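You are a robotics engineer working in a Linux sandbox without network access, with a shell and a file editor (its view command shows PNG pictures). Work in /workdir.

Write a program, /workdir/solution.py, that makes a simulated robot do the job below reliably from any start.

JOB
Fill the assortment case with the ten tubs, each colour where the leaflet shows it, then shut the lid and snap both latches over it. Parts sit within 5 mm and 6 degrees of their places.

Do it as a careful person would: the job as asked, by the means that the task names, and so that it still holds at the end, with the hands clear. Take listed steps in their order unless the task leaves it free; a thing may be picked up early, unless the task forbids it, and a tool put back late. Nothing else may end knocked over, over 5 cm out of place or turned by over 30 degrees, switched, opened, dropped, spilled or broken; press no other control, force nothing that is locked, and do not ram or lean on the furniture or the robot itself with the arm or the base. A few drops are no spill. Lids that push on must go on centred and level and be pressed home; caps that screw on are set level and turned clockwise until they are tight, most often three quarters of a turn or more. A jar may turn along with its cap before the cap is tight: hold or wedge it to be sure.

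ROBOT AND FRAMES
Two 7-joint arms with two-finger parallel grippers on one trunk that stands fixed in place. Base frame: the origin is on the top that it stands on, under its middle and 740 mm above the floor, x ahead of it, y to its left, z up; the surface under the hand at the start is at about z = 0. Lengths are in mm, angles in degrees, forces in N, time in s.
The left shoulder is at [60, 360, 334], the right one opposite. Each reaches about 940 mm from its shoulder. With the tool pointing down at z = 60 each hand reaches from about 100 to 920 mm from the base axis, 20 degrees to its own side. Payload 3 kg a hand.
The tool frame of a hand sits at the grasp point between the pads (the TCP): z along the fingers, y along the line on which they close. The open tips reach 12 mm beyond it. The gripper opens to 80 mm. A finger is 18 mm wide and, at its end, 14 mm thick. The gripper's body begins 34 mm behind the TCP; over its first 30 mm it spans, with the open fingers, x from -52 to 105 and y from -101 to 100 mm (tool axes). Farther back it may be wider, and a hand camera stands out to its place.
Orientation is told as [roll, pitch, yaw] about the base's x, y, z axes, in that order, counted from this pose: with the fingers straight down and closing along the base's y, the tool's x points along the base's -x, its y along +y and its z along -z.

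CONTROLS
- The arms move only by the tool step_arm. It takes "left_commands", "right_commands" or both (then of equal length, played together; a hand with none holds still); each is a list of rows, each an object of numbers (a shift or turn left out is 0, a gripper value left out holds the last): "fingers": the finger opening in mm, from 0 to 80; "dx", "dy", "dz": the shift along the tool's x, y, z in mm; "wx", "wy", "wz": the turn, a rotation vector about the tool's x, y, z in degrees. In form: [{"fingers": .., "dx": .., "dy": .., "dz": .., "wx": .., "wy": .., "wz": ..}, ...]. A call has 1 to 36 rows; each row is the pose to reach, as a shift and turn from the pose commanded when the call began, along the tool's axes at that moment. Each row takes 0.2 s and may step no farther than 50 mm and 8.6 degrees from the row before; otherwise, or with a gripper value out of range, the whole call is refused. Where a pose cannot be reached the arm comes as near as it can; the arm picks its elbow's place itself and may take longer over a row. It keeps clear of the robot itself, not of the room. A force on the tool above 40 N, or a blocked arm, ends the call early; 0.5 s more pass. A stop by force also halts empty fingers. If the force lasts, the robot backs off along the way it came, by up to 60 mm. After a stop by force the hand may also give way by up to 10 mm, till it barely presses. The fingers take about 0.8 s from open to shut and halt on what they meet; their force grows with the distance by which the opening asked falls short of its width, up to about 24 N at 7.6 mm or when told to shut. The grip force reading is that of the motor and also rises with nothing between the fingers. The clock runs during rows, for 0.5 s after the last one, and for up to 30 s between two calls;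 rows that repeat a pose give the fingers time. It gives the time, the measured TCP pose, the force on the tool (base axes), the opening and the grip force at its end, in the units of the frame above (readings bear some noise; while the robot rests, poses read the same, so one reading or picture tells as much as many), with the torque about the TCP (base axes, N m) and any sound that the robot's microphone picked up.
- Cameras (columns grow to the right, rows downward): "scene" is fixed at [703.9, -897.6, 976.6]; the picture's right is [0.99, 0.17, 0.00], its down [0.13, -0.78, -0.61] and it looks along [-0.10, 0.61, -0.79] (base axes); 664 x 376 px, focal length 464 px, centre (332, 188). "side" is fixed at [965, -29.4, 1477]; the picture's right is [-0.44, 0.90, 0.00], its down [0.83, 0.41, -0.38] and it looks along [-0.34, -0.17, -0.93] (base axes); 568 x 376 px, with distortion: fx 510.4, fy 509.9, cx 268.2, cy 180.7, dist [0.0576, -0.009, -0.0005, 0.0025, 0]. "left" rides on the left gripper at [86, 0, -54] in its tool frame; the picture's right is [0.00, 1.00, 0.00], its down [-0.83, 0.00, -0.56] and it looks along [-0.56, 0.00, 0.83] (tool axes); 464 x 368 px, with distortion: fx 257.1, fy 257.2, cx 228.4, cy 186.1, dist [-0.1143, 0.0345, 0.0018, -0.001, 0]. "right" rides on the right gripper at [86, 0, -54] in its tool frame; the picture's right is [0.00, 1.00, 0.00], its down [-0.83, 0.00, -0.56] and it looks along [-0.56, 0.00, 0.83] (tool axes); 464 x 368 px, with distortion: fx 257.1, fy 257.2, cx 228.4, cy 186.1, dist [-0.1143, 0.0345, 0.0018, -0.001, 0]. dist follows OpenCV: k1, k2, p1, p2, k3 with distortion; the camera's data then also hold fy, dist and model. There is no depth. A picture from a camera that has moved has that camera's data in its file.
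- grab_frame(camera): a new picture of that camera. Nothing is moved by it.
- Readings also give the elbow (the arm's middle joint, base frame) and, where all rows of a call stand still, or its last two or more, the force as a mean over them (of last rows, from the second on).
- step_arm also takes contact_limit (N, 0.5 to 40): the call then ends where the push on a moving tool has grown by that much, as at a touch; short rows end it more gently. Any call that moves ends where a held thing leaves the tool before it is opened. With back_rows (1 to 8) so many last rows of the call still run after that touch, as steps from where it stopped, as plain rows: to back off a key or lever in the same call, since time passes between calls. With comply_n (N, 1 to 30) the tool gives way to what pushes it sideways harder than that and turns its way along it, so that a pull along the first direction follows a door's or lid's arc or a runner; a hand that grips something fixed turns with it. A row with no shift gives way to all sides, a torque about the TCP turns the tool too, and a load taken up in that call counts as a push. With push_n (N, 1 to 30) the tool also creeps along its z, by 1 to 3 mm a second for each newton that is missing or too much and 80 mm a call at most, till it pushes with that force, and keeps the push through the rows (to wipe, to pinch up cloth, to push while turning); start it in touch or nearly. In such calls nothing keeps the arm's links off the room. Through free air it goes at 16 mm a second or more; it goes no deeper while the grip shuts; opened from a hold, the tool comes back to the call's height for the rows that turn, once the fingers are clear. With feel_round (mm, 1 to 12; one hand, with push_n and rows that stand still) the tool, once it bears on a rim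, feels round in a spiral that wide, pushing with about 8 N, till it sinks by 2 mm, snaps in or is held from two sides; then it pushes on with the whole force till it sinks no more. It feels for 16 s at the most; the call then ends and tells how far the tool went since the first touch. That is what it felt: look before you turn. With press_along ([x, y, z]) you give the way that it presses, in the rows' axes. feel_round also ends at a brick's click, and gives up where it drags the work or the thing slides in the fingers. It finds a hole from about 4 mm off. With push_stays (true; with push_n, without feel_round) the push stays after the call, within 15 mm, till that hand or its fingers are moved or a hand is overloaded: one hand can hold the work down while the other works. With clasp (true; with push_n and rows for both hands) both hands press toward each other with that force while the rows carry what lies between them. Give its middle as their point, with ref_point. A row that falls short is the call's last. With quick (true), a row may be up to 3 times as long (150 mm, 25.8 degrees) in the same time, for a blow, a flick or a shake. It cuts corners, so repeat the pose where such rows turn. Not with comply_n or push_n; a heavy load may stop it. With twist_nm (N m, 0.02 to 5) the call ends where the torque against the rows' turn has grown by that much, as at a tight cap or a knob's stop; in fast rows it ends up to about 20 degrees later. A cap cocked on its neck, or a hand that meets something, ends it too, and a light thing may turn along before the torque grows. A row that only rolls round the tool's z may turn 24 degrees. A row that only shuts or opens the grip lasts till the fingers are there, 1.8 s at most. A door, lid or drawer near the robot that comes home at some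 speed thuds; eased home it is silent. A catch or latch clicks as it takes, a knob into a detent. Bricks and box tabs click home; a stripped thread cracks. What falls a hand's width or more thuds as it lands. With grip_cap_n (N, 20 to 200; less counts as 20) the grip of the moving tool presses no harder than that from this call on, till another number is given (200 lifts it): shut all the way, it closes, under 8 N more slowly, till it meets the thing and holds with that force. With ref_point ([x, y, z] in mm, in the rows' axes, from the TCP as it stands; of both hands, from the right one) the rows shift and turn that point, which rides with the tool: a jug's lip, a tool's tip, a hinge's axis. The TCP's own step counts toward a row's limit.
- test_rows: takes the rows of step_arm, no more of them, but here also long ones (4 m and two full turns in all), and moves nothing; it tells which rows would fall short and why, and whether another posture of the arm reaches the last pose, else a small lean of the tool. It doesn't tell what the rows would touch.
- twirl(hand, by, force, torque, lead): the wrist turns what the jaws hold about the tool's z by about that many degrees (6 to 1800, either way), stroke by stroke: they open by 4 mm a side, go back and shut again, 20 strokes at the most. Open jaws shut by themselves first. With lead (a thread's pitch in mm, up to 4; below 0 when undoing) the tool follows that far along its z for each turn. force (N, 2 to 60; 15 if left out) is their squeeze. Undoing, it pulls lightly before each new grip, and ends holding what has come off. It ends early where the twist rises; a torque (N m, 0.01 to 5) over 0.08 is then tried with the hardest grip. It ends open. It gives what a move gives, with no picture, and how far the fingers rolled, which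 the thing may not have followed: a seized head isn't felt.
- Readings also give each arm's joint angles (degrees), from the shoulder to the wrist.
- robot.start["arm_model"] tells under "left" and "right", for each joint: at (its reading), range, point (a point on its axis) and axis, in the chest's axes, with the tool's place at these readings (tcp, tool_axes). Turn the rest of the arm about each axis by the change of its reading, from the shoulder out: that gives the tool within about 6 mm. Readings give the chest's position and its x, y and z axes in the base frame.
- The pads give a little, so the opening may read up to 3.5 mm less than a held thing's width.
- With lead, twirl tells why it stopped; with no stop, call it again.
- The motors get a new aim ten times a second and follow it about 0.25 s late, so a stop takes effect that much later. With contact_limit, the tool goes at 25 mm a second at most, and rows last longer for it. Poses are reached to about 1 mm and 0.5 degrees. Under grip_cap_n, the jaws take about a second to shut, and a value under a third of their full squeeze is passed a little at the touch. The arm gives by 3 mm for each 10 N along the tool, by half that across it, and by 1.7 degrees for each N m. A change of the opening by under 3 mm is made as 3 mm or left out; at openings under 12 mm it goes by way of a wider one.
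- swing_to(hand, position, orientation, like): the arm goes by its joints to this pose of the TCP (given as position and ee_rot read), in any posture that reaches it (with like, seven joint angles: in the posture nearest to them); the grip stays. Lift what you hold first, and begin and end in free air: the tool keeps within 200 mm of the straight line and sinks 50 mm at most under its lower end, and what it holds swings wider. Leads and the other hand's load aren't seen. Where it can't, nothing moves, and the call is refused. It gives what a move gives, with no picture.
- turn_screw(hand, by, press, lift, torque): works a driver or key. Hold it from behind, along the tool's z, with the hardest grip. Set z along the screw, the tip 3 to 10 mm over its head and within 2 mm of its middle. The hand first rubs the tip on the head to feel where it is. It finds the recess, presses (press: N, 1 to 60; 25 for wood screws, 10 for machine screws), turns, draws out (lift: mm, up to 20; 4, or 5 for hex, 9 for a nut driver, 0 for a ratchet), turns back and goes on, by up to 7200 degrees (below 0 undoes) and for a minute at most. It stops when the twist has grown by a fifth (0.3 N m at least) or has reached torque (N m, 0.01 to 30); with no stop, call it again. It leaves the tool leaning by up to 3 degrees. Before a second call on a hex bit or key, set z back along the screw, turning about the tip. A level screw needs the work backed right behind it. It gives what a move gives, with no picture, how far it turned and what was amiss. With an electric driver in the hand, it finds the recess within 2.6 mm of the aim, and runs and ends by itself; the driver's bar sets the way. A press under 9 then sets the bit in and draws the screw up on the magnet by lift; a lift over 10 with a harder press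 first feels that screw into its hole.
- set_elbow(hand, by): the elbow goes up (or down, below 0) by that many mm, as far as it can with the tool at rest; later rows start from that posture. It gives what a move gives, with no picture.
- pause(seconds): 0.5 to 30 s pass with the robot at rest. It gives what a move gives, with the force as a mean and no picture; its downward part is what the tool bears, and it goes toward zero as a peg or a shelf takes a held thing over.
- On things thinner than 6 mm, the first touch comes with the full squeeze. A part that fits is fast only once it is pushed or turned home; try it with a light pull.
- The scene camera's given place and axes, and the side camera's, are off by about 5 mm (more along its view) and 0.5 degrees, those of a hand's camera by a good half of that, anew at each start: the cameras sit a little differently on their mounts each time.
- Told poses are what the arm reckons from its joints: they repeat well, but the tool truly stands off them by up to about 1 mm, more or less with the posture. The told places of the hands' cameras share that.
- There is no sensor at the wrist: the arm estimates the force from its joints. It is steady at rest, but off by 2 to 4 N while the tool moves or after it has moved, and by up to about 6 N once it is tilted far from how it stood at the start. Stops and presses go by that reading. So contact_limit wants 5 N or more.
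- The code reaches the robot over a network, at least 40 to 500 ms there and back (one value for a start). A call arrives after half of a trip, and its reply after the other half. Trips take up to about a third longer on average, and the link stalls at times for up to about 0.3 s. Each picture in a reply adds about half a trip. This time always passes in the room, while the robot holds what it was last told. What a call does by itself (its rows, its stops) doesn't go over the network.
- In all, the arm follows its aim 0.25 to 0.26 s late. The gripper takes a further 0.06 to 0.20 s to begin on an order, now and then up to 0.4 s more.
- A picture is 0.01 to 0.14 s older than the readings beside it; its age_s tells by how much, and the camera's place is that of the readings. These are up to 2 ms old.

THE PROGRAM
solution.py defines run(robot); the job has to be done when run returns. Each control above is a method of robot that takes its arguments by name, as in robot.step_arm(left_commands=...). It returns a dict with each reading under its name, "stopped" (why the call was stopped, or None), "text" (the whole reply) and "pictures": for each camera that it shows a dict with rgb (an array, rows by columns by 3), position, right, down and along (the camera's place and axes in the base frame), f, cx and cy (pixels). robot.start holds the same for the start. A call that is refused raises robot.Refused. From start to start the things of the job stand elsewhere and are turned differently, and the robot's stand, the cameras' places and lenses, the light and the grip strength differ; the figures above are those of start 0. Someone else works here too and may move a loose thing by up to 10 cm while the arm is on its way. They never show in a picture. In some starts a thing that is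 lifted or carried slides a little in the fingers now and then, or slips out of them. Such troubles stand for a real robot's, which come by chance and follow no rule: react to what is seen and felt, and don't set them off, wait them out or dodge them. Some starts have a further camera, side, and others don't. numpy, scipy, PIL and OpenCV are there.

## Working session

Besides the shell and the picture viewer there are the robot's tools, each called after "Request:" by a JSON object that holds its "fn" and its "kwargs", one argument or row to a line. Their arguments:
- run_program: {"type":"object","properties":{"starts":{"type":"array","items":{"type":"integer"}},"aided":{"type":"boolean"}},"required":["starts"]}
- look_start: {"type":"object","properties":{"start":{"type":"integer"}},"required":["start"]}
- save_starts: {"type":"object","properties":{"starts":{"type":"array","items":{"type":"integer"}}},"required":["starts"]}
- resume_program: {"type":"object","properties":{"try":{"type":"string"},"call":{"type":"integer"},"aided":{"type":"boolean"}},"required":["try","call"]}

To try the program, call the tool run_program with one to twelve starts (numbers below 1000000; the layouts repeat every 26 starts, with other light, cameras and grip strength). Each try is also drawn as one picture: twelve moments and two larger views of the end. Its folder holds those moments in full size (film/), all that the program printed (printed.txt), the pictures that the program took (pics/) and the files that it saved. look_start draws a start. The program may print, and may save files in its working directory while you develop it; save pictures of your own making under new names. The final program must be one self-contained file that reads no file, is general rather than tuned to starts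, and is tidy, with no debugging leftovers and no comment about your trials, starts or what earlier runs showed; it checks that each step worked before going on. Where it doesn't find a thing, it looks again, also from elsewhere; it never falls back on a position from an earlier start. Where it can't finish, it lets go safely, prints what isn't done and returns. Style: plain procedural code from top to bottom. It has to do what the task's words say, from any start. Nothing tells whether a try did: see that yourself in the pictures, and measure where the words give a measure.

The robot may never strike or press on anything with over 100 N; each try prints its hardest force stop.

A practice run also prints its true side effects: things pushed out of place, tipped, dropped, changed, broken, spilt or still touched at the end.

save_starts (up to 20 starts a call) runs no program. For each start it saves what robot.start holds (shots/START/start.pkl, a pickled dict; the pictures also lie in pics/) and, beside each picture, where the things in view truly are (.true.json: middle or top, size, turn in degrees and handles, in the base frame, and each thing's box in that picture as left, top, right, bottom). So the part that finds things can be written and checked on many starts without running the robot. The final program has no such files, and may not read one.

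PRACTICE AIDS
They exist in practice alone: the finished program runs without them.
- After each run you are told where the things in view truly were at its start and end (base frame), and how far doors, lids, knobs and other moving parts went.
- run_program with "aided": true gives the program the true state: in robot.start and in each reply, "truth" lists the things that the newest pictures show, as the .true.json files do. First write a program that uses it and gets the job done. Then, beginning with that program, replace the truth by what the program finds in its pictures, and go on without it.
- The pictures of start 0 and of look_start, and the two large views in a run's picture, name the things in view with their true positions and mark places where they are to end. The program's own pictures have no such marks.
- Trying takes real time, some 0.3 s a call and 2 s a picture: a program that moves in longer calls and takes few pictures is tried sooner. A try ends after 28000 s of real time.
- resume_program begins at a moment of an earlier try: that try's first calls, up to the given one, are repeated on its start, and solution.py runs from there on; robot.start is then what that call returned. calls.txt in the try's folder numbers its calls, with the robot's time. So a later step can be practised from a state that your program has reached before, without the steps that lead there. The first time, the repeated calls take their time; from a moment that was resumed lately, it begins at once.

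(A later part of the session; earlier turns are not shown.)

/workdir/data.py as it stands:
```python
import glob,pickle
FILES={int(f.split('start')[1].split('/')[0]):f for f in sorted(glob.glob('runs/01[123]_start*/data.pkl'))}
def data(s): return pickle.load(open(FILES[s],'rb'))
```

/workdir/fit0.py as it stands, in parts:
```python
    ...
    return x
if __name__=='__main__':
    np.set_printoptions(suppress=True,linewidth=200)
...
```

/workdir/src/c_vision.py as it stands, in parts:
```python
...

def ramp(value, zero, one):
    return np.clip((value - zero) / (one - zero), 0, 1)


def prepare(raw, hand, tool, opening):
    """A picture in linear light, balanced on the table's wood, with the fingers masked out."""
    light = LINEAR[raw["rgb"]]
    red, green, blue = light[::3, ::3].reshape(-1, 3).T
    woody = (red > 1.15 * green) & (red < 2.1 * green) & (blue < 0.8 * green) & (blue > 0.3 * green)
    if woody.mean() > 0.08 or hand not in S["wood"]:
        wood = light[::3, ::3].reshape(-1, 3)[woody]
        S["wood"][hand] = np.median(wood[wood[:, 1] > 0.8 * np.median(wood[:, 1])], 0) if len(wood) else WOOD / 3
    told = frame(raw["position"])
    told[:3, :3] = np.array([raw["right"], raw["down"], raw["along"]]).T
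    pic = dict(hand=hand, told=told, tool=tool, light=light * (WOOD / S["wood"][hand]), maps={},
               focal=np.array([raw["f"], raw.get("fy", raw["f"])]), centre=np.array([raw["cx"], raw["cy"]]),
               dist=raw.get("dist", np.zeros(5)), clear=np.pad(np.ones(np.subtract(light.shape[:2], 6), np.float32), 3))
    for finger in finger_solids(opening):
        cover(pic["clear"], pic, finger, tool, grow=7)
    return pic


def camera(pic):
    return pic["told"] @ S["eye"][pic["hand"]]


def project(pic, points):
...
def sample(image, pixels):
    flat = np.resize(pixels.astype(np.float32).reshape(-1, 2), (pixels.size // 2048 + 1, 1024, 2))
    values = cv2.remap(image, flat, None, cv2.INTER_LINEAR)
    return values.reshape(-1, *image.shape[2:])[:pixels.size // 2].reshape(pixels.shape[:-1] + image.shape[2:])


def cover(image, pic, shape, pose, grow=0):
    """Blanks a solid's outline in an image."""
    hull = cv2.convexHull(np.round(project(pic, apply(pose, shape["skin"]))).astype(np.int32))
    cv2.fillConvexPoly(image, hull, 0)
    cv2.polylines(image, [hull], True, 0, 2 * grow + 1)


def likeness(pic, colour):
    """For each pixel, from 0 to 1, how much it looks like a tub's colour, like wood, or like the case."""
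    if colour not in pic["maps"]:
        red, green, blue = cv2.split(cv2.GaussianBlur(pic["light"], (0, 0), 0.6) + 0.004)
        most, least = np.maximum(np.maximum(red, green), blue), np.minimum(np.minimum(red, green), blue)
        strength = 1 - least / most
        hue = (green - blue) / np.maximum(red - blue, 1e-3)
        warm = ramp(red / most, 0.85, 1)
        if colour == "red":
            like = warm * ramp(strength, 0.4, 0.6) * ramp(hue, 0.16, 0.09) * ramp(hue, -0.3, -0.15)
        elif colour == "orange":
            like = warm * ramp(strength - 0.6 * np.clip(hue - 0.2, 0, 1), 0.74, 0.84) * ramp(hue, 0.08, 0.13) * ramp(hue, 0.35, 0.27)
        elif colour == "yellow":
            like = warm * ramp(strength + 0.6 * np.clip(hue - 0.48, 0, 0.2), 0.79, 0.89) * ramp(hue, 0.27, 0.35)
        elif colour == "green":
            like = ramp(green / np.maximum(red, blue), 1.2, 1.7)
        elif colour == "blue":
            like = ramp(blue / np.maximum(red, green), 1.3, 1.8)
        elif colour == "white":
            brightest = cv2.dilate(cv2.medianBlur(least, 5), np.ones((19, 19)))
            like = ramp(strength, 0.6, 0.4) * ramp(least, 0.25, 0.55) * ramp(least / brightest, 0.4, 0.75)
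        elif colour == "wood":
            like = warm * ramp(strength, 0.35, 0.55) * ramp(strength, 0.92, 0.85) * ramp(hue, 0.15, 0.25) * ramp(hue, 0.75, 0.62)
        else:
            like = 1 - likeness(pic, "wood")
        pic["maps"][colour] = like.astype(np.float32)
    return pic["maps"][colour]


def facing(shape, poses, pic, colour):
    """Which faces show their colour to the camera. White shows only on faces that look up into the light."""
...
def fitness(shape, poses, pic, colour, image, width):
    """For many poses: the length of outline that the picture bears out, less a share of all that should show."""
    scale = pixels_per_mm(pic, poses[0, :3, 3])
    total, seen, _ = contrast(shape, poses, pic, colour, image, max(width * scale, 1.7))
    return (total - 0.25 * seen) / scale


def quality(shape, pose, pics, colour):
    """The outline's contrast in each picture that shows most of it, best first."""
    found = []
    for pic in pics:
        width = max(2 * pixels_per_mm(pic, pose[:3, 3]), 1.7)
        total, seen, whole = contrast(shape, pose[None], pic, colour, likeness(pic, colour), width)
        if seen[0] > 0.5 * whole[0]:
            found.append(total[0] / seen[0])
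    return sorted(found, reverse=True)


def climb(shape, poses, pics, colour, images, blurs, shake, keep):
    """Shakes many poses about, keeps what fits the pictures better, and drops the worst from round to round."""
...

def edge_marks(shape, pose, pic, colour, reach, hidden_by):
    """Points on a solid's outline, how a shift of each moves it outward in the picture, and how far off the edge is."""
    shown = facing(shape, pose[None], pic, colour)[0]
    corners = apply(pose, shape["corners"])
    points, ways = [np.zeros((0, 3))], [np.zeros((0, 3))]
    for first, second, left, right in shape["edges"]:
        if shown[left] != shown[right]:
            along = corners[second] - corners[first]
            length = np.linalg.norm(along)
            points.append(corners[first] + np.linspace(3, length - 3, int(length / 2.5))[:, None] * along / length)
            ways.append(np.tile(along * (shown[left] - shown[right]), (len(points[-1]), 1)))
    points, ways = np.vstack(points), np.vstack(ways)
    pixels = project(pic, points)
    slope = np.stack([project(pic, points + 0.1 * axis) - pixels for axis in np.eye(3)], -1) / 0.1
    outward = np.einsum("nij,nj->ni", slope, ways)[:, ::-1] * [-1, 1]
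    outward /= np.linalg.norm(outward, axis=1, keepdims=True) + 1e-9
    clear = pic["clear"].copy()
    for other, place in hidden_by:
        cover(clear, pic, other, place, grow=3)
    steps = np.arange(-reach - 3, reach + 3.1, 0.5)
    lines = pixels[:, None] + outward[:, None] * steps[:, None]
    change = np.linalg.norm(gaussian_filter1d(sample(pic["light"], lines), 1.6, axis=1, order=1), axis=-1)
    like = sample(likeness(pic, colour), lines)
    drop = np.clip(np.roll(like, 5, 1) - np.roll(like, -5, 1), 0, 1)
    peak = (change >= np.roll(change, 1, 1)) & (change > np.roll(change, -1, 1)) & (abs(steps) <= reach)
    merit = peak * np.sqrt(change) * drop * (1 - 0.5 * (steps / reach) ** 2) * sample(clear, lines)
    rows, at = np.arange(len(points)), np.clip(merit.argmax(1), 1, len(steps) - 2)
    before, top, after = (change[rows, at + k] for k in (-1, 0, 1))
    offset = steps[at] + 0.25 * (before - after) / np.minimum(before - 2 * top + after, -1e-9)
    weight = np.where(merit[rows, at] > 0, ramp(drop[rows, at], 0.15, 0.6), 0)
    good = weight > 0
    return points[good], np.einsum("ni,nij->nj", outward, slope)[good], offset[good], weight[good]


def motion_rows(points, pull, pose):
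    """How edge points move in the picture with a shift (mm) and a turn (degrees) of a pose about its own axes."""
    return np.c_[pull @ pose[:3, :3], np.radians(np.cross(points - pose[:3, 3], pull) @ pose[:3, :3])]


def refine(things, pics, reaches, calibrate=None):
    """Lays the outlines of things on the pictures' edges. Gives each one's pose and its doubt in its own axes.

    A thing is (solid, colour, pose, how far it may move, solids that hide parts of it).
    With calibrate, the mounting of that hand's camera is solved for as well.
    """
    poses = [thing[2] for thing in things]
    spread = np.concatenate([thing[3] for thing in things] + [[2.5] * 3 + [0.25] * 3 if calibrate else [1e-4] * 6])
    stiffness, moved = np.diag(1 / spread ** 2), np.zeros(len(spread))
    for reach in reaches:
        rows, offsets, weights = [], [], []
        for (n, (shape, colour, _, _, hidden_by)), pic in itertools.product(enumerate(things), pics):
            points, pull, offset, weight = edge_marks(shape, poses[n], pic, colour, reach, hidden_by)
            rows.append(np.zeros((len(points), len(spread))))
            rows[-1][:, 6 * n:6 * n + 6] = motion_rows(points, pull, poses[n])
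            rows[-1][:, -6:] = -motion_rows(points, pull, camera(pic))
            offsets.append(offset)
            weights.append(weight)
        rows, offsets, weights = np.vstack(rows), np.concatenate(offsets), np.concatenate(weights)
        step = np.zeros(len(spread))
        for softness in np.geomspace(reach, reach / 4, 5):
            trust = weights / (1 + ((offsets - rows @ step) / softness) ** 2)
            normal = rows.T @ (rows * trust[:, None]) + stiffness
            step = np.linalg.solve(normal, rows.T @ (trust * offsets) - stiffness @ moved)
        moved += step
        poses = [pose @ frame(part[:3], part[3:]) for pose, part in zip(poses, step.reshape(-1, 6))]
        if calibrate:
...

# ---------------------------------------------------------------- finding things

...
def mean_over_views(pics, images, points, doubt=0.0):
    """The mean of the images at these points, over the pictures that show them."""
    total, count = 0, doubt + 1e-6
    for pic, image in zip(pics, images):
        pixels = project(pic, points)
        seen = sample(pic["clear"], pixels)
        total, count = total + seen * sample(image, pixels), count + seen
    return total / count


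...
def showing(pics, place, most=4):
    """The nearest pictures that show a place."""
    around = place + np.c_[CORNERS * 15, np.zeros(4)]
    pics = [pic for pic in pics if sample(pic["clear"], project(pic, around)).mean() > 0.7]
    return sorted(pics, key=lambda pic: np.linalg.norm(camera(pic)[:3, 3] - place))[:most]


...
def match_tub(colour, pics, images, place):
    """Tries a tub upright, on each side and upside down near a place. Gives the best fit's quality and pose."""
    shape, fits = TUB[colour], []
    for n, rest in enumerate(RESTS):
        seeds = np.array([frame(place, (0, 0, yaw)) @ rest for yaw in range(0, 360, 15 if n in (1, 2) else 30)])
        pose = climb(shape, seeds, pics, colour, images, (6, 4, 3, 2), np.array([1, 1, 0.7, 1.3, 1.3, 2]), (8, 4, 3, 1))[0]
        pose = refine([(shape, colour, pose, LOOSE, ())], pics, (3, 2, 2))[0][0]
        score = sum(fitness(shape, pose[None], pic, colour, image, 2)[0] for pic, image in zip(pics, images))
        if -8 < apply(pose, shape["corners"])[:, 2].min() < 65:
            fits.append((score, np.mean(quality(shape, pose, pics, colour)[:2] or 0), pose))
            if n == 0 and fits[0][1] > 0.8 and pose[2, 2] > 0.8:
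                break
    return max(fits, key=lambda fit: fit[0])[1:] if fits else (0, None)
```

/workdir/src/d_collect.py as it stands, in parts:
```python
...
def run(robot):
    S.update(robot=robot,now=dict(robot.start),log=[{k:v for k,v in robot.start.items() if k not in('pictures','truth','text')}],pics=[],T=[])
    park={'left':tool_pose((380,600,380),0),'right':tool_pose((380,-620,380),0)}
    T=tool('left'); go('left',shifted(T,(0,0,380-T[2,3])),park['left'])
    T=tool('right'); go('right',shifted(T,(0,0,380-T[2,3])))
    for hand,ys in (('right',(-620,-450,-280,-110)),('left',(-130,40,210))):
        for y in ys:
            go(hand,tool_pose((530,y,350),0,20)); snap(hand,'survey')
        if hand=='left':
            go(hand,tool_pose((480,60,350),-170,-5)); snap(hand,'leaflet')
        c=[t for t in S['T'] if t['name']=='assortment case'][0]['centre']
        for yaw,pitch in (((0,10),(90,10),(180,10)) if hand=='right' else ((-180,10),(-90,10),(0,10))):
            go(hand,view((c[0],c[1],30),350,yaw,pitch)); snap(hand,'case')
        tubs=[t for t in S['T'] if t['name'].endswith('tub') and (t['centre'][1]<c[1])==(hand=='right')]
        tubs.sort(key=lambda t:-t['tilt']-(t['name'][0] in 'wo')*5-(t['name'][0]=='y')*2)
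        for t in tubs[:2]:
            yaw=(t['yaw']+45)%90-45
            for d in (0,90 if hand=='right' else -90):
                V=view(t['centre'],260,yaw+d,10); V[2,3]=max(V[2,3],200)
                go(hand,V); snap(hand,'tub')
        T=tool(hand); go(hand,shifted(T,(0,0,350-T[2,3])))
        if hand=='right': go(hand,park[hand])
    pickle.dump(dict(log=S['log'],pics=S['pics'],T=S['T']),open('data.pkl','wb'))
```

View /workdir/v/t1.png

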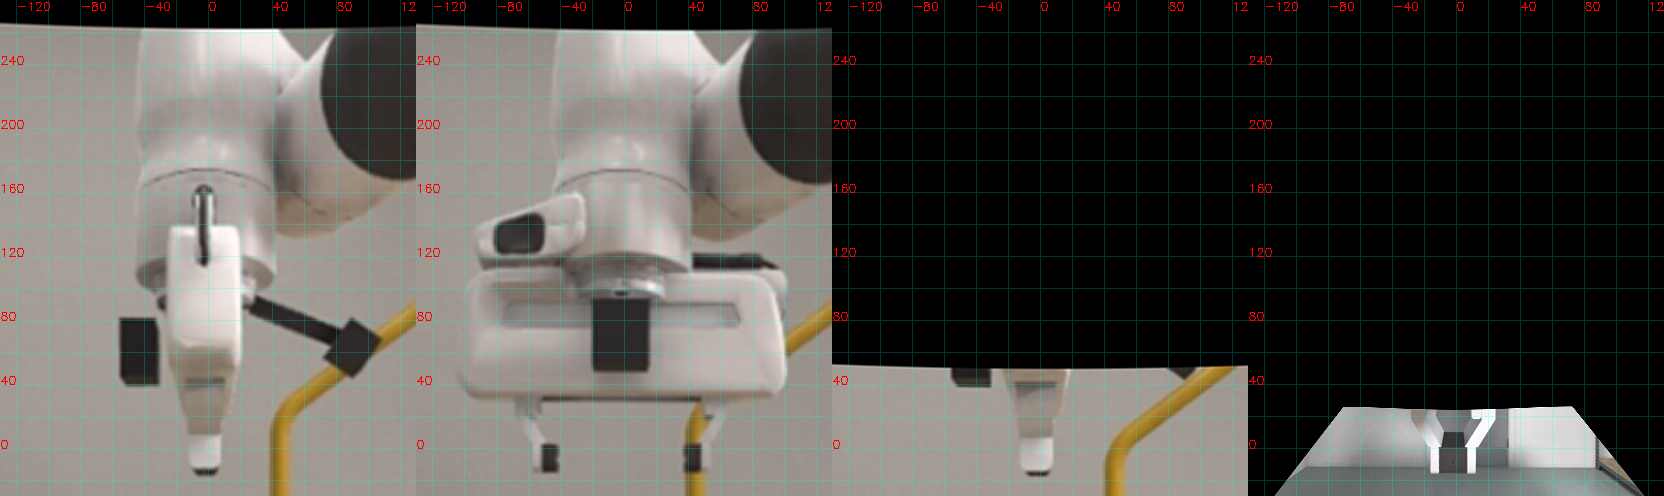

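```bash
cd /workdir; cp src/c_vision.py v/c_vision_v1.py; cp src/b_shapes.py v/b_shapes_v1.py
cat > src/a_head.py <<'EOF'
"""Fills the assortment case as its leaflet shows, shuts the lid and snaps both latches.

Poses are 4x4 matrices in the base frame (mm, degrees). A solid is an array of its eight corners.
"""
import itertools

import cv2
import numpy as np
from scipy.ndimage import gaussian_filter, gaussian_filter1d, maximum_filter, minimum_filter
from scipy.spatial.transform import Rotation

HANDS = ("right", "left")
UP = np.array([0.0, 0.0, 1.0])
S = {}  # what the program knows at present


# ---------------------------------------------------------------- geometry

CORNERS = np.array([[-1, -1], [1, -1], [1, 1], [-1, 1]])
FACES = np.array([(0, 3, 2, 1), (4, 5, 6, 7), (0, 1, 5, 4), (1, 2, 6, 5), (2, 3, 7, 6), (3, 0, 4, 7)])
FACE_LEFT_OF = {(face[i - 1], face[i]): n for n, face in enumerate(FACES) for i in range(4)}
EDGES = np.array([(a, b, n, FACE_LEFT_OF[b, a]) for (a, b), n in FACE_LEFT_OF.items() if a < b])
NO_FACE = 6


def frame(place=(0, 0, 0), turn=(0, 0, 0)):
    """A pose from a place and a rotation vector."""
    pose = np.eye(4)
    pose[:3, :3] = cv2.Rodrigues(np.radians(np.array(turn, float)))[0]
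    pose[:3, 3] = place
    return pose


def apply(pose, points):
    return np.asarray(points, float) @ pose[:3, :3].T + pose[:3, 3]


def inverse(pose):
    return np.linalg.inv(pose)


def turn_of(pose):
    return np.degrees(Rotation.from_matrix(pose[:3, :3]).as_rotvec())


def heading(pose):
    return np.degrees(np.arctan2(pose[1, 0], pose[0, 0]))


def shifted(pose, by):
    return frame(by) @ pose


def apart(first, second):
    """The distance and the angle between two poses."""
    return np.linalg.norm(first[:3, 3] - second[:3, 3]), np.linalg.norm(turn_of(inverse(first) @ second))


def tool_pose(place, yaw, pitch=0):
    """The tool pointing down, turned by yaw, then leant about the line on which its fingers close."""
    return frame(place, (0, 0, yaw)) @ frame(turn=(0, 180 + pitch, 0))


def lean_and_yaw(pose):
    """Splits a tool pose into its lean from straight down (a rotation vector) and its yaw."""
    axis = np.cross(-UP, pose[:3, 2])
    size = np.linalg.norm(axis)
    lean = axis / max(size, 1e-9) * np.degrees(np.arctan2(size, -pose[2, 2]))
    return lean, heading(frame(turn=-lean) @ pose) + 180


def wrap(angle):
    return (angle + 180) % 360 - 180


def ramp(value, zero, one):
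    return np.clip((value - zero) / (one - zero), 0, 1)


def rectangle(xs, ys, z):
    return np.array([(xs[0], ys[0], z), (xs[1], ys[0], z), (xs[1], ys[1], z), (xs[0], ys[1], z)], float)


def block(xs, ys, zs):
    return np.vstack([rectangle(xs, ys, z) for z in zs])


def face_normals(solids):
    corners = solids[..., FACES, :]
    normals = np.cross(corners[..., 2, :] - corners[..., 0, :], corners[..., 3, :] - corners[..., 1, :])
    return normals / np.linalg.norm(normals, axis=-1, keepdims=True)


def gap(solids, others, far=30):
    """The least distance between two groups of solids, by separating axes, up to far; negative where they overlap."""
    solids, others = np.reshape(solids, (-1, 8, 3)), np.reshape(others, (-1, 8, 3))
    rough = np.maximum(solids.min(1)[:, None] - others.max(1), others.min(1) - solids.max(1)[:, None]).max(-1)
    mine, theirs = np.nonzero(rough < far)
    if not len(mine):
        return far
    first, second = solids[mine], others[theirs]
    sides = [solid[:, [1, 3, 4]] - solid[:, :1] for solid in (first, second)]
    across = np.cross(sides[0][:, :, None], sides[1][:, None]).reshape(-1, 9, 3) + 1e-6
    across /= np.linalg.norm(across, axis=-1, keepdims=True)
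    axes = np.concatenate([face_normals(first), face_normals(second), across], 1).transpose(0, 2, 1)
    first, second = first @ axes, second @ axes
    return min(far, np.maximum(first.min(1) - second.max(1), second.min(1) - first.max(1)).max(1).min())
EOF
cat > src/b_shapes.py <<'EOF'


# ---------------------------------------------------------------- the shapes of things

def outline(corners, edges):
    """What the pictures are matched with: corners, edges (two corners and the faces on either side) and faces."""
    normals = face_normals(corners[:8])
    return dict(corners=corners, edges=np.array(edges), normals=normals, levels=(corners[FACES[:, 0]] * normals).sum(1))


def tub_shape(half):
    """A tub's frame lies in its middle, with y along its 55 mm side. It has a lip and a window on top."""
    body = np.vstack([rectangle((2.6 - half, half - 2.6), (-24.3, 24.3), -22), rectangle((-half, half), (-27.5, 27.5), 22)])
    window = rectangle((8 - half, half - 8), (-17.5, 17.5), 22)
    under_lip = rectangle((1 - half, half - 1), (-26.5, 26.5), 20)
    window_edges = [(8 + (i + 1) % 4, 8 + i, 1, NO_FACE) for i in range(4)]
    top_edges = [(4 + i, 4 + (i + 1) % 4, 1, NO_FACE) for i in range(4)]
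    body_edges = [(a, b + 8 * (b == a + 4), left, right) for a, b, left, right in EDGES]
    corners = np.vstack([body, window, under_lip])
    return dict(outline(corners, body_edges + window_edges), solid=body, top=outline(corners, top_edges + window_edges))


COLOURS = ("orange", "white", "red", "yellow", "blue", "green")
BIG = ("orange", "white")
TUB = {colour: tub_shape(40.5 if colour in BIG else 20) for colour in COLOURS}
RESTS = [frame(turn=turn) for turn in ((0, 0, 0), (0, 87, 0), (86, 0, 0), (180, 0, 0))]

# The case's frame lies on the table under its middle, with y toward the hinge.
FLOOR, RIM, LID_TOP = 6.0, 50.5, 55.5
HINGE, LID_OPEN, LID_REACH = np.array([0, 61.5, 53]), 108, 133
LATCH_X, LATCH_Y, LATCH_Z, LATCH_OPEN, LATCH_REACH = (-75, 75), -62.5, 27, 65, 31
CASE = outline(block((-126, 126), (-59.3, 59.3), (0, RIM)), EDGES)
CASE_FRONT = outline(CASE["corners"], EDGES[(CASE["corners"][EDGES[:, :2], 1] < 0).any(1)])
SHUT_CASE = outline(block((-126, 126), (-59.3, 59.3), (0, LID_TOP)), CASE_FRONT["edges"])
WALLS = [block(xs, ys, (0, RIM)) for xs, ys in (((-126, 126), (-59.3, -56.3)), ((-126, 126), (56.3, 59.3)),
                                                ((-126, -123), (-59.3, 59.3)), ((123, 126), (-59.3, 59.3)))]

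# The leaflet's frame lies in the middle of its lower edge; the sheet leans back from there.
SHEET = frame((0, 0, 5), (62, 0, 0))
LEAFLET = outline(apply(SHEET, block((-210, 210), (0, 297), (-2, 0))), EDGES[(EDGES[:, :2] % 4 < 2).any(1)])
PLAN_MIDDLE, PLAN_CELL, POCKET = np.array([100.5, 47]), np.array([20.2, 28]), np.array([41, 56])

TABLE_TOP = block((-500, 1500), (-1500, 1500), (-50, 12))
HAND = [block((-20, 20), (-101, 101), (-70, -34)), block((-24, 24), (-101, 101), (-120, -70)),
        block((-53, -29), (-17, 17), (-82, -41)), block((68, 105), (-21, 21), (-82, -46)),
        block((20, 70), (-6, 6), (-96, -64)), block((-43, 43), (-43, 43), (-260, -98)),
        block((-25, 25), (-97, -30), (-158, -110))]
LINK = block((-54, 54), (-54, 54), (-54, 54))
CAMERA_AT, CAMERA_ALONG = np.array([86, 0, -54]), np.array([-0.563, 0, 0.8265])


def lid_solids(angle):
    hinge = frame(HINGE, (-angle, 0, 0))
    return apply(hinge, [block((-127, 127), (-122, 0), (-3, 3)), block((-31, 31), (-LID_REACH - 1, -120), (-3, 3))])


def latch_solid(x, angle):
    return apply(frame((x, LATCH_Y, LATCH_Z), (angle, 0, 0)), block((-18, 18), (-1.5, 10.5), (0, LATCH_REACH + 0.5)))


def finger_solids(opening):
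    y = opening / 2
    finger = [block((-9, 9), (y, y + 14), (-5, 12)),
              np.vstack([rectangle((-14, 14), (y, y + 30), -34), rectangle((-9, 9), (y, y + 14), -5)])]
    return [*finger, *(np.array(finger) * [-1, -1, 1])]


def tub_solid(tub):
    return apply(tub["pose"], TUB[tub["colour"]]["solid"])


def case_solids():
    parts = [*WALLS, *lid_solids(S["lid"]), *(latch_solid(x, angle) for x, angle in S["latches"].items())]
    return list(apply(S["case"], parts))


def seat_pose(slot):
    return S["case"] @ frame((*slot["place"], FLOOR + 22))


def obstacles(hand, leave_out=None):
    """All that a hand has to keep clear of, as far as it is known."""
    solids = [TABLE_TOP, *(tub_solid(tub) for tub in S["tubs"] if tub is not leave_out)]
    if S["case"] is not None:
        solids += case_solids()
        solids += [apply(seat_pose(slot), TUB[slot["colour"]]["solid"]) for slot in S["slots"] if slot["filled"]]
    if S["leaflet"] is not None:
        solids.append(apply(S["leaflet"], LEAFLET["corners"]))
    other = other_hand(hand)
    return np.array([*solids, *hand_solids(tool(other), opening(other)), *arm_solids(other, joints(other))])
EOF
cat > src/c_motion.py <<'EOF'


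# ---------------------------------------------------------------- the arms

def other_hand(hand):
    return HANDS[1 - HANDS.index(hand)]


def note(reply):
    S["now"].update(reply)
    return reply


def tool(hand):
    pose = frame(S["now"][hand + "_position"])
    pose[:3, :3] = Rotation.from_euler("xyz", S["now"][hand + "_ee_rot"], degrees=True).as_matrix()
    return pose @ frame(turn=(0, 180, 0))


def joints(hand):
    return np.array(S["now"][hand + "_joint angles"])


def opening(hand):
    return S["now"][hand + "_width"]


def arm(hand, angles):
    """The tool's pose at these joint angles, and a point on each joint's axis with its direction."""
    model = S["robot"].start["arm_model"][hand]
    pose, points, axes = S["chest"], [], []
    for at, point, axis, angle in zip(model["at"], np.array(model["point"]), np.array(model["axis"]), angles):
        points.append(apply(pose, point))
        axes.append(pose[:3, :3] @ axis)
        turn = frame(turn=axis * (angle - at))
        turn[:3, 3] = point - turn[:3, :3] @ point
        pose = pose @ turn
    end = frame(model["tcp"])
    end[:3, :3] = np.transpose(model["tool_axes"])
    return pose @ end, np.array(points), np.array(axes)


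def hand_solids(pose, width):
    return apply(pose, HAND + finger_solids(width))


def arm_solids(hand, angles):
    points = arm(hand, angles)[1]
    elbow, wrist = points[3], points[5]
    return LINK + (wrist + np.linspace(0, 1, 6)[:, None] * (elbow - wrist))[:, None]


def follow(hand, angles, poses, margin=4):
    """The postures by which the arm would follow these poses, or None where it would near a limit or fall short."""
    low, high = np.transpose(S["robot"].start["arm_model"][hand]["range"])
    low = np.maximum(low, [-360, -360, -360, 32, -360, 2, -360])
    postures = []
    for goal in poses:
        for _ in range(8):
            pose, points, axes = arm(hand, angles)
            error = np.r_[(goal[:3, 3] - pose[:3, 3]) / 300, cv2.Rodrigues(goal[:3, :3] @ pose[:3, :3].T)[0][:, 0]]
            rates = np.vstack([np.cross(axes, pose[:3, 3] - points).T / 300, axes.T])
            angles = angles + np.degrees(rates.T @ np.linalg.solve(rates @ rates.T + 3e-4 * np.eye(6), error))
            if abs(error).max() < 0.02:
                break
        if abs(error).max() > 0.02 or (angles < low + margin).any() or (angles > high - margin).any():
            return None
        postures.append(angles)
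    return postures


def glide(start, goal, step=45, degrees=8, long_way=False):
    """Poses in even steps from start to goal; long_way turns the wrist the other way round."""
    (lean, yaw), (last_lean, last_yaw) = lean_and_yaw(start), lean_and_yaw(goal)
    turn = wrap(last_yaw - yaw)
    turn -= 360 * np.sign(turn) * long_way
    shift = goal[:3, 3] - start[:3, 3]
    count = int(max(np.linalg.norm(shift) / step, np.hypot(np.linalg.norm(last_lean - lean), 1.05 * turn) / degrees)) + 1
    return [frame(start[:3, 3] + shift * part, lean + (last_lean - lean) * part) @ tool_pose((0, 0, 0), yaw + turn * part)
            for part in np.arange(1, count + 1) / count]


def park_pose(hand):
    return tool_pose((350, 630, 350), -20) if hand == "left" else tool_pose((350, -630, 350), 20)


def posture(hand, goal):
    """The posture in which the arm would reach a pose with room to spare, or None."""
    if np.linalg.norm(goal[:2, 3] - 200 * goal[:2, 2] - S["shoulder"][hand][:2]) > 840:
        return None
    for long_way in (False, True):
        postures = follow(hand, S["rest"][hand], glide(park_pose(hand), goal, 160, 35, long_way), margin=11)
        if postures:
            return postures[-1]
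    return None


def rows_for(hand, poses):
    back = inverse(tool(hand))
    return [dict(zip(("dx", "dy", "dz", "wx", "wy", "wz"), map(float, [*(back @ pose)[:3, 3], *turn_of(back @ pose)])))
            for pose in poses]


def play(hand, poses, widths=None, **options):
    """Moves a hand through poses. True if nothing stopped it."""
    for first in range(0, len(poses), 36):
        rows = rows_for(hand, poses[first:first + 36])
        if widths is not None:
            for row, width in zip(rows, np.broadcast_to(widths, len(poses))[first:]):
                row["fingers"] = float(width)
        reply = note(S["robot"].step_arm(**{hand + "_commands": rows}, **options))
        S["heard"] = str(reply.get("heard"))
        if reply["stopped"]:
            return False
    return True


def move(hand, goal, step=45, **options):
    return play(hand, glide(tool(hand), goal, step) + [goal], **options)


def feel(hand, goal, force=8):
    """Moves slowly toward a pose and stops at a touch. Gives the distance that was left."""
    play(hand, glide(tool(hand), goal, 4, 2), contact_limit=force)
    return apart(tool(hand), goal)[0]


def set_fingers(hand, width):
    note(S["robot"].step_arm(**{hand + "_commands": [dict(fingers=float(width))] * 2}))


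def route(hand, goal, width):
    """The lowest way to a pose, up, across and down, that the arm can follow clear of everything, or None."""
    around, here = obstacles(hand), tool(hand)
    body = HAND + finger_solids(max(width, opening(hand)))
    if S["held"]:
        body = body + [apply(S["held"]["grip"], TUB[S["held"]["colour"]]["solid"])]
    need = min(16, gap(apply(here, body), around) - 1, gap(apply(goal, body), around) - 1)
    for height in (0, 150, 190, 230, 270, 320, 380):
        start, end = (shifted(pose, UP * max(height - pose[2, 3], 0)) for pose in (here, goal))
        for long_way in (False, True):
            poses = glide(here, start) + [start] if start[2, 3] > here[2, 3] else []
            poses += glide(start, end, long_way=long_way) + [end]
            poses += glide(end, goal) + [goal] if end[2, 3] > goal[2, 3] else []
            middles = [(first + second) / 2 for first, second in zip([here] + poses, poses)]
            if gap([apply(pose, body) for pose in poses + middles], around) < need:
                continue
            postures = follow(hand, joints(hand), poses)
            if postures and gap([arm_solids(hand, angles) for angles in postures], around) > 0:
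                return poses
    return None


def travel(hand, goal, width=None):
    """Takes a hand to a pose through free air. True if it got there."""
    poses = route(hand, goal, width or 0)
    if poses is None:
        park(hand, afresh=True)
        poses = route(hand, goal, width or 0)
    return poses is not None and play(hand, poses, width) and apart(tool(hand), goal)[0] < 6


def park(hand, afresh=False):
    """Takes a hand out of the way, and with afresh or a twisted arm brings back its plain posture."""
    goal = park_pose(hand)
    if apart(tool(hand), goal)[0] > 10:
        poses = route(hand, goal, 0)
        if poses is None:
            move(hand, shifted(tool(hand), UP * max(380 - tool(hand)[2, 3], 0)))
        else:
            play(hand, poses)
    if (afresh or apart(tool(hand), goal)[0] > 10 or abs(joints(hand) - S["rest"][hand]).max() > 30) and tool(hand)[2, 3] > 300:
        turn = Rotation.from_matrix((goal @ frame(turn=(0, 180, 0)))[:3, :3]).as_euler("xyz", degrees=True)
        try:
            note(S["robot"].swing_to(hand=hand, position=goal[:3, 3].tolist(), orientation=turn.tolist(),
                                     like=S["rest"][hand].tolist()))
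        except S["robot"].Refused:
            pass


def take_turn(hand):
    park(other_hand(hand))
    S["hand"] = hand


def rest_posture(hand):
    """The arm's posture at its parking place, with the elbow up."""
    angles = joints(hand)
    for long_way in (False, True):
        postures = follow(hand, angles, glide(tool(hand), park_pose(hand), long_way=long_way), margin=0)
        if postures:
            return postures[-1]
    return angles
EOF
python3 - <<'EOF'
s=open('/workdir/v/c_vision_v1.py').read()
s=s.replace('''def ramp(value, zero, one):
    return np.clip((value - zero) / (one - zero), 0, 1)


''','')
s=s.replace('def prepare(raw, hand, tool, opening):','''def told_pose(raw):
    pose = frame(raw["position"])
    pose[:3, :3] = np.transpose([raw["right"], raw["down"], raw["along"]])
    return pose


def prepare(raw, hand, width):''')
s=s.replace('''    told = frame(raw["position"])
    told[:3, :3] = np.array([raw["right"], raw["down"], raw["along"]]).T
    pic = dict(hand=hand, told=told, tool=tool, light''','''    told = told_pose(raw)
    pic = dict(hand=hand, told=told, tool=told @ inverse(S["mount"][hand]), light''')
s=s.replace('''    for finger in finger_solids(opening):
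        cover(pic["clear"], pic, finger, tool, grow=7)
    return pic
''','''    pic["clear"] = blanked(pic["clear"], pic, apply(pic["tool"], finger_solids(width)), grow=7)
    return pic


def snap(hand):
    return prepare(S["robot"].grab_frame(camera=hand)["pictures"][hand], hand, opening(hand))
''')
a=s.index('def cover'); b=s.index('def likeness')
s=s[:a]+'''def blanked(image, pic, solids, grow=2):
    """A copy of an image with the outlines of solids blanked."""
    image = image.copy()
    for solid in solids:
        first, second = solid[EDGES[:, 0]], solid[EDGES[:, 1]]
        points = (first + np.linspace(0, 1, 7)[:, None, None] * (second - first)).reshape(-1, 3)
        points = points[apply(inverse(camera(pic)), points)[:, 2] > 15]
        if len(points):
            hull = cv2.convexHull(np.round(project(pic, points)).astype(np.int32))
            cv2.fillConvexPoly(image, hull, 0)
            cv2.polylines(image, [hull], True, 0, 2 * grow + 1)
    return image


def masked(pic, solids):
    """The picture without the parts that these solids hide."""
    return dict(pic, clear=blanked(pic["clear"], pic, solids, grow=3))


'''+s[b:]
s=s.replace('ramp(strength, 0.35, 0.55)','ramp(strength, 0.42, 0.58)')
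s=s.replace('''def edge_marks(shape, pose, pic, colour, reach, hidden_by):''','def edge_marks(shape, pose, pic, colour, reach):')
s=s.replace('''    clear = pic["clear"].copy()
    for other, place in hidden_by:
        cover(clear, pic, other, place, grow=3)
''','').replace('* sample(clear, lines)','* sample(pic["clear"], lines)')
s=s.replace('def refine(things, pics, reaches, calibrate=None):','def refine(things, reaches, calibrate=None):')
s=s.replace('A thing is (solid, colour, pose, how far it may move, solids that hide parts of it).','A thing is (outline, colour, pose, how far it may move, pictures).')
s=s.replace('''        for (n, (shape, colour, _, _, hidden_by)), pic in itertools.product(enumerate(things), pics):
            points, pull, offset, weight = edge_marks(shape, poses[n], pic, colour, reach, hidden_by)
            rows.append(np.zeros((len(points), len(spread))))
            rows[-1][:, 6 * n:6 * n + 6] = motion_rows(points, pull, poses[n])
            rows[-1][:, -6:] = -motion_rows(points, pull, camera(pic))
            offsets.append(offset)
            weights.append(weight)
''','''        for n, (shape, colour, _, _, pics) in enumerate(things):
            for pic in pics:
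                points, pull, offset, weight = edge_marks(shape, poses[n], pic, colour, reach)
                rows.append(np.zeros((len(points), len(spread))))
                rows[-1][:, 6 * n:6 * n + 6] = motion_rows(points, pull, poses[n])
                rows[-1][:, -6:] = -motion_rows(points, pull, camera(pic))
                offsets.append(offset)
                weights.append(weight)
''')
s=s.replace("points, ways = [np.zeros((0, 3))], [np.zeros((0, 3))]","points, ways = [np.zeros((0, 3))], [np.zeros((0, 3))]")
s=s.replace('''def quality(shape, pose, pics, colour):
    """The outline's contrast in each picture that shows most of it, best first."""''','''def quality(shape, pose, pics, colour, share=0.5):
    """The outline's contrast, up to 1, in the best two pictures that show that share of it; nan if none does."""''')
s=s.replace('if seen[0] > 0.5 * whole[0]:','if seen[0] > share * whole[0]:').replace('    return sorted(found, reverse=True)','    return np.mean(sorted(found)[-2:]) if found else np.nan')
a=s.index('# ---------------------------------------------------------------- finding')
s=s[:a].rstrip()+'\n'
open('/workdir/src/d_vision.py','w').write(s)
EOF
rm src/c_vision.py; mv src/d_collect.py v/
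cat > src/e_find.py <<'EOF'


# ---------------------------------------------------------------- finding things in pictures

TABLE = ((200, 800), (-850, 450))
FLAT = (20, 20, 0.8, 0.1, 0.1, 10)
LOOSE = (5, 5, 5, 8, 8, 8)
SLIDE = np.array([1, 1, 0, 0, 0, 0.6])
TUMBLE = np.array([1, 1, 0.7, 1.3, 1.3, 2])


def grid_over(area, step, height):
    x, y = np.meshgrid(np.arange(*area[0], step), np.arange(*area[1], step))
    return np.stack([x, y, np.full(x.shape, height)], -1).astype(float)


def area_round(pose, radius):
    return [(value - radius, value + radius) for value in pose[:2, 3]]


def mean_over_views(pics, images, points, doubt=0.0):
    """The mean of the images at these points, over the pictures that show them."""
    total, count = 0, doubt + 1e-6
    for pic, image in zip(pics, images):
        pixels = project(pic, points)
        seen = sample(pic["clear"], pixels)
        total, count = total + seen * sample(image, pixels), count + seen
    return total / count


def showing(pics, place, most=4):
    """The nearest pictures that show a place."""
    around = place + np.c_[CORNERS * 15, np.zeros(4)]
    pics = [pic for pic in pics if sample(pic["clear"], project(pic, around)).mean() > 0.7]
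    return sorted(pics, key=lambda pic: np.linalg.norm(camera(pic)[:3, 3] - place))[:most]


def flat_seeds(places, yaws):
    seeds = np.tile([frame(turn=(0, 0, yaw)) for yaw in yaws], (len(places), 1, 1))
    seeds[:, :3, 3] = np.repeat(places, len(yaws), 0)
    return seeds


def find_case(pics, area):
    """The open case's pose, or None. The yellow latches tell its front from its back."""
    images = [likeness(pic, "solid") for pic in pics]
    places = grid_over(area, 14, 0).reshape(-1, 3)
    places = places[mean_over_views(pics, [cv2.blur(image, (41, 41)) for image in images], places + 25 * UP, 0.2) > 0.6]
    if not len(places):
        return None
    best, found = 0.45, None
    for rough in climb(CASE, flat_seeds(places, range(0, 180, 12)), pics, "solid", images, (12, 10, 6), SLIDE, (40, 15, 6)):
        for turned in (rough, rough @ frame(turn=(0, 0, 180))):
            pose = climb(CASE_FRONT, turned[None], pics, "solid", images, (8, 4, 2), SLIDE, (1, 1, 1))[0]
            latches = apply(pose, [(x + dx, -78, 42) for x in LATCH_X for dx in (-10, 0, 10)])
            yellow = mean_over_views(pics, [likeness(pic, "yellow") for pic in pics], latches).mean()
            merit = quality(CASE_FRONT, pose, pics, "solid") * (0.5 + yellow)
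            if merit > best:
                best, found = merit, pose
    return found


def case_thing(pose, pics, hidden_by=()):
    """The case as refine takes it, in pictures without what hides its edges."""
    parts = [latch_solid(x, angle) for x, angle in S["latches"].items()] + list(lid_solids(S["lid"])[not S["lid"]:])
    hidden_by = [*hidden_by, *apply(pose, parts), *(tub_solid(tub) for tub in S["tubs"])]
    return CASE_FRONT if S["lid"] else SHUT_CASE, "solid", pose, FLAT, [masked(pic, hidden_by) for pic in pics]


def match_tub(colour, pics, images, place):
    """Tries a tub upright, on each side and upside down near a place. Gives the best fit's quality and pose."""
    shape, fits = TUB[colour], []
    for n, rest in enumerate(RESTS):
        seeds = flat_seeds([place], range(0, 360, 15 if n in (1, 2) else 30)) @ rest
        pose = climb(shape, seeds, pics, colour, images, (6, 4, 3, 2), TUMBLE, (8, 4, 3, 1))[0]
        pose = refine([(shape, colour, pose, LOOSE, pics)], (3, 2, 2))[0][0]
        score = sum(fitness(shape, pose[None], pic, colour, image, 2)[0] for pic, image in zip(pics, images))
        lowest = np.sort(apply(pose, shape["solid"])[:, 2])
        if -8 < lowest[0] < 65:
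            unsteady = ramp(lowest[2] - lowest[0], 5, 15) + (pose[2, 2] < -0.5)
            fits.append((score * (1 - 0.05 * unsteady), quality(shape, pose, pics, colour), pose))
            if n == 0 and fits[0][1] > 0.8 and pose[2, 2] > 0.8:
                break
    return max(fits, key=lambda fit: fit[0])[1:] if fits else (0, None)


def colour_images(colour, pics, leave_out=None):
    """Where the pictures show a colour that nothing known accounts for."""
    known = [tub_solid(tub) for tub in S["tubs"] if tub["colour"] == colour and tub is not leave_out]
    known += [apply(seat_pose(slot), TUB[colour]["solid"]) for slot in S["slots"] if slot["filled"] and slot["colour"] == colour]
    if colour == "yellow":
        known += case_solids()[-2:]
    if S["leaflet"] is not None:
        known.append(apply(S["leaflet"], LEAFLET["corners"]))
    return [blanked(likeness(pic, colour), pic, known, grow=1) for pic in pics]


def find_tub(colour, pics, area):
    """The pose of the best-fitting tub of that colour in an area that isn't known yet, or None."""
    places = grid_over(area, 4, 48 if colour == "white" else 32).reshape(-1, 3)
    blobs = []
    for pic, image in zip(pics, colour_images(colour, pics)):
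        rims = cv2.findContours((image > 0.5).astype(np.uint8), cv2.RETR_EXTERNAL, cv2.CHAIN_APPROX_SIMPLE)[0]
        cv2.drawContours(image, rims, -1, 1, -1)
        scale = pic["focal"][0] / camera(pic)[2, 3]
        blobs.append(cv2.GaussianBlur(image, (0, 0), 16 * scale) - cv2.GaussianBlur(image, (0, 0), 45 * scale))
    votes = mean_over_views(pics, blobs, places, 0.3)
    best, found = 0.5, None
    for _ in range(6):
        if votes.max() < 0.12 or best > 0.75:
            break
        place = places[votes.argmax()] * [1, 1, 0] + 28 * UP
        votes[np.linalg.norm((places - place)[:, :2], axis=1) < 35] = 0
        views = showing(pics, place)
        if views:
            merit, pose = match_tub(colour, views, colour_images(colour, views), place)
            if merit > best:
                best, found = merit, pose
    return found


def missing_colours():
    """A colour for each empty pocket for which no tub is known."""
    wanted = [slot["colour"] for slot in S["slots"] if not slot["filled"]]
    for tub in S["tubs"] + [S["held"]] * bool(S["held"]):
        if tub["colour"] in wanted:
            wanted.remove(tub["colour"])
    return wanted


def find_missing(pics, area):
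    for colour in missing_colours():
        pose = find_tub(colour, pics, area)
        if pose is not None:
            S["tubs"].append(dict(colour=colour, pose=pose, studied=False, moves=0))


def find_leaflet(pics):
    """The leaflet's pose and its plan: each tub's colour and place in the case. None if it can't be read."""
    images = [likeness(pic, "solid") for pic in pics]
    seeds = flat_seeds(grid_over(((150, 550), (-450, 450)), 30, 0).reshape(-1, 3), range(30, 151, 6))
    for rough in climb(LEAFLET, seeds, pics, "solid", images, (18, 14, 8, 4), SLIDE * [1, 1, 1, 1, 1, 0.4], (60, 20, 8, 4)):
        pose = refine([(LEAFLET, "solid", rough, FLAT, pics)], (6, 3, 2))[0][0]
        for pic in pics:
            slots = read_plan(pic, pose)
            if slots:
                return pose, slots
    return None


def read_plan(pic, leaflet):
    """Reads the twelve cells of the leaflet's view from above. None unless they make two cells of each colour."""
    hues = dict(red=0, orange=22, yellow=47, green=135, blue=218)
    patch = np.c_[np.array(list(itertools.product((-4, 0, 4), (-6, 0, 6)))), np.zeros(9)]
    cells = np.array([(column - 2.5, row) for row in (0.5, -0.5) for column in range(6)])
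    places = np.c_[PLAN_MIDDLE + np.vstack([cells, [(-4, 0), (4, 0)]]) * PLAN_CELL, np.zeros(14)]
    pixels = project(pic, apply(leaflet @ SHEET, places[:, None] + patch))
    if sample(pic["clear"], pixels).min() < 1:
        return None
    seen = np.median(sample(pic["light"], pixels), 1)
    seen = cv2.cvtColor((seen[None, :12] / (seen[12:].mean(0) + 1e-6)).clip(0) ** (1 / 2.2), cv2.COLOR_RGB2HSV)[0]
    names = np.array(["white" if strength < 0.25 else min(hues, key=lambda name: abs(wrap(hue - hues[name])))
                      for hue, strength, _ in seen])
    slots = []
    for colour in COLOURS:
        places = cells[names == colour] * POCKET
        if len(places) != 2 or colour in BIG and np.linalg.norm(places[0] - places[1]) > POCKET[0] + 1:
            return None
        slots += [dict(colour=colour, place=place, filled=False) for place in ([places.mean(0)] if colour in BIG else places)]
    return slots


def find_spots(pics):
    """Places on the table or a board to set a tub down at, each with a measure of how uneven it looks."""
    pics = [masked(pic, [*case_solids(), *(tub_solid(tub) for tub in S["tubs"])]) for pic in pics]
    places = grid_over(TABLE, 10, 5)
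    seen = np.any([sample(pic["clear"], project(pic, places)) > 0.99 for pic in pics], 0)
    near = gaussian_filter(seen * 1.0, 2)
    wood, shade = (gaussian_filter(seen * mean_over_views(pics, images, places), 2) / (near + 1e-6)
                   for images in ([likeness(pic, "wood") for pic in pics], [np.log(pic["light"][..., 0] + 0.05) for pic in pics]))
    sound = minimum_filter(wood * (near > 0.02), 9) > 0.8
    uneven = maximum_filter(shade, 5) - minimum_filter(shade, 5)
    return [(rough, place * [1, 1, 0]) for rough, place, good in
            zip(uneven[::3, ::3].ravel(), places[::3, ::3].reshape(-1, 3), sound[::3, ::3].ravel()) if good]
EOF
sed -i 's/how much it looks like a tub.s colour, like wood, or like the case/how much it looks like a colour of tub, like wood, or like anything but wood/' src/d_vision.py
cat > tv.py <<'EOF'
import sys,time,glob,pickle,types
for f in sorted(glob.glob('src/[a-y]_*.py')): exec(compile(open(f).read(),f,'exec'))
from data import *
np.set_printoptions(suppress=True,linewidth=200,precision=1)
def draw(pic,items,k=2):
    im=(np.clip(pic['light']/3,0,1)**(1/2.2)*255).astype(np.uint8)[...,::-1]*(0.6+0.4*pic['clear'][...,None]); im=cv2.resize(im.astype(np.uint8),None,fx=k,fy=k,interpolation=cv2.INTER_CUBIC)
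    for sh,T in items:
        vis=facing(sh,T[None],pic,'')[0]; C=apply(T,sh['corners'])
        for a,b,l,r in sh['edges']:
            if vis[l] or vis[r]:
                uv=project(pic,C[a]+np.linspace(0,1,8)[:,None]*(C[b]-C[a])); cv2.polylines(im,[np.round((uv*k+(k-1)/2)*16).astype(np.int32)],False,(255,0,255),1,cv2.LINE_AA,4)
    return im
def setup(s):
    d=data(s); P=[]
    S.clear(); S.update(wood={},eye={h:np.eye(4) for h in HANDS},mount={p['hand']:inverse(p['tool'])@told_pose(p['pic']) for p in d['pics']},tubs=[],slots=[],held=None,leaflet=None,case=None,lid=108,latches={x:65 for x in LATCH_X})
    for p in d['pics']:
        q=prepare(p['pic'],p['hand'],80); q['tag']=p['tag']; P.append(q)
    return d,P
def case_truth(d):
    c=[t for t in d['T'] if t['name']=='assortment case'][0]; return frame([*c['centre'][:2],0],(0,0,c['yaw']))@frame((0,2.7,0))
def report(d,pics):
    line=f"n={len(S['tubs'])}"
    for tub in S['tubs']:
        colour,T=tub['colour'],tub['pose']
        t=min((t for t in d['T'] if t['name']==colour+' tub'),key=lambda t:np.linalg.norm(T[:3,3]-t['centre']))
        e=np.linalg.norm(T[:3,3]-t['centre']); tilt=np.degrees(np.arccos(T[2,2])); q=quality(TUB[colour],T,showing(pics,T[:3,3]),colour)
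        ye=(heading(T)-t['yaw']+90)%180-90 if t['tilt']<60 else 0
        if e>3.5 or abs(tilt-t['tilt'])>6 or abs(ye)>4 or q<.65: line+=f" {colour[0]}{e:.0f}/{tilt:.0f}vs{t['tilt']:.0f}/{ye:.0f}/{q:.2f}"
    return line
if __name__=='__main__':
  for s in (eval(sys.argv[1]) if len(sys.argv)>1 else FILES):
    d,P=setup(s); t0=time.time(); sur=[p for p in P if p['tag']=='survey']
    S['case']=find_case(sur,TABLE); t1=time.time()
    r=find_leaflet([p for p in P if p['tag']=='leaflet']); t2=time.time()
    if r is None: print(s,'no leaflet'); continue
    S['leaflet'],S['slots']=r; t=[t for t in d['T'] if 'leaflet' in t['name']][0]; L=inverse(frame([*t['centre'][:2],0],(0,0,t['yaw']))@frame((0,-96.5,0)))@r[0]
    find_missing(sur,TABLE)
    for h in HANDS:
        ps=[p for p in P if p['hand']==h and p['tag'] in('survey','case')]
        lid=[masked(p,apply(S['case'],lid_solids(108))) for p in ps]
        S['case']=refine([case_thing(S['case'],ps)]+[(TUB[t['colour']],t['colour'],t['pose'],LOOSE,lid) for t in S['tubs'] if t['pose'][2,2]>.8],(7,4,3,2,2),h)[0][0]
    ps=[p for p in P if p['tag'] in('survey','case')]
    S['tubs']=[]; find_missing(ps,TABLE); E=inverse(case_truth(d))@S['case']; spots=find_spots(sur)
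    print(s,'case',E[:3,3],round(heading(E),1),'leaf',L[:2,3],round(heading(L),1),''.join(x['colour'][0]+str(int(x['place'][0]/20)) for x in r[1]),report(d,ps),len(spots),'t',round(t1-t0,1),round(t2-t1,1),round(time.time()-t2,1))
    pickle.dump(dict({k:S[k] for k in('case','leaflet','slots','tubs','eye')},spots=spots),open(f'v/w{s}.pkl','wb'))
EOF
python3 tv.py
```

```text
4 case [-1.2  0.4  0.5] -0.6 leaf [-10.8  -4. ] -0.2 o-4w4r5r-5y-3y-1b-1b3g1g1 n=10 296 t 1.2 0.1 6.5
7 case [-0.1 -0.2  0. ] -0.1 leaf [2.8 2.5] 0.0 o-4w4r5r-5y-3y-1b-1b3g1g1 n=10 333 t 1.1 0.1 6.8
0 case [-0.6  0.2  0.8] 0.2 leaf [-1.   3.1] 0.6 o-4w4r5r-5y-3y-1b-1b3g1g1 n=10 324 t 1.5 0.1 6.8
11 case [-0. -1.  1.] 0.3 leaf [0.5 3.9] -0.4 o-4w4r5r-5y-3y-1b-1b3g1g1 n=10 286 t 1.4 0.1 6.8
12 case [-1.  -0.3  2.1] -0.1 leaf [1.  1.5] -0.3 o-4w4r5r-5y-3y-1b-1b3g1g1 n=10 317 t 0.9 0.1 5.8
14 case [ 1.4 -1.3  0.7] 0.2 leaf [ 3.8 -0.4] 0.3 o-4w4r5r-5y-3y-1b-1b3g1g1 n=10 314 t 1.2 0.1 6.3
15 case [-0.4  0.3  1.8] 0.1 leaf [2.1 1.1] -0.3 o-4w4r5r-5y-3y-1b-1b3g1g1 n=10 328 t 1.1 0.1 6.6
17 case [ 0.9  0.8 -0.5] -0.5 leaf [-1.6  1.8] -0.0 o-4w4r5r-5y-3y-1b-1b3g1g1 n=10 335 t 1.0 0.0 6.1
19 case [-0.2  0.8  1.4] 0.4 leaf [0.7 1.6] -0.7 o-4w4r5r-5y-3y-1b-1b3g1g1 n=10 325 t 0.9 0.1 5.7
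2 case [-1.5  0.3 -0.3] -0.1 leaf [-0.8 -0.7] 0.2 o-4w4r5r-5y-3y-1b-1b3g1g1 n=10 368 t 0.9 0.0 5.8
3 case [-0.4  1.3 -0.7] 0.2 leaf [5.3 3.7] -0.1 o-4w4r5r-5y-3y-1b-1b3g1g1 n=10 324 t 1.1 0.1 5.8
6 case [ 0.6 -0.5 -0.5] 0.0 leaf [ 1.9 -1.5] 0.6 o-4w4r5r-5y-3y-1b-1b3g1g1 n=10 296 t 1.1 0.1 6.3
8 case [ 0.1  1.  -0.3] 0.3 leaf [-1.7  0.8] -0.3 o-4w4r5r-5y-3y-1b-1b3g1g1 n=9 330 t 1.0 0.1 7.8
9 case [0.  0.9 0.8] -0.0 leaf [-2.6 -0.3] -0.3 o-4w4r5r-5y-3y-1b-1b3g1g1 n=10 o4/2vs0/0/0.93 y4/1vs0/0/0.82 b4/1vs0/1/0.98 318 t 1.3 0.1 8.8
```

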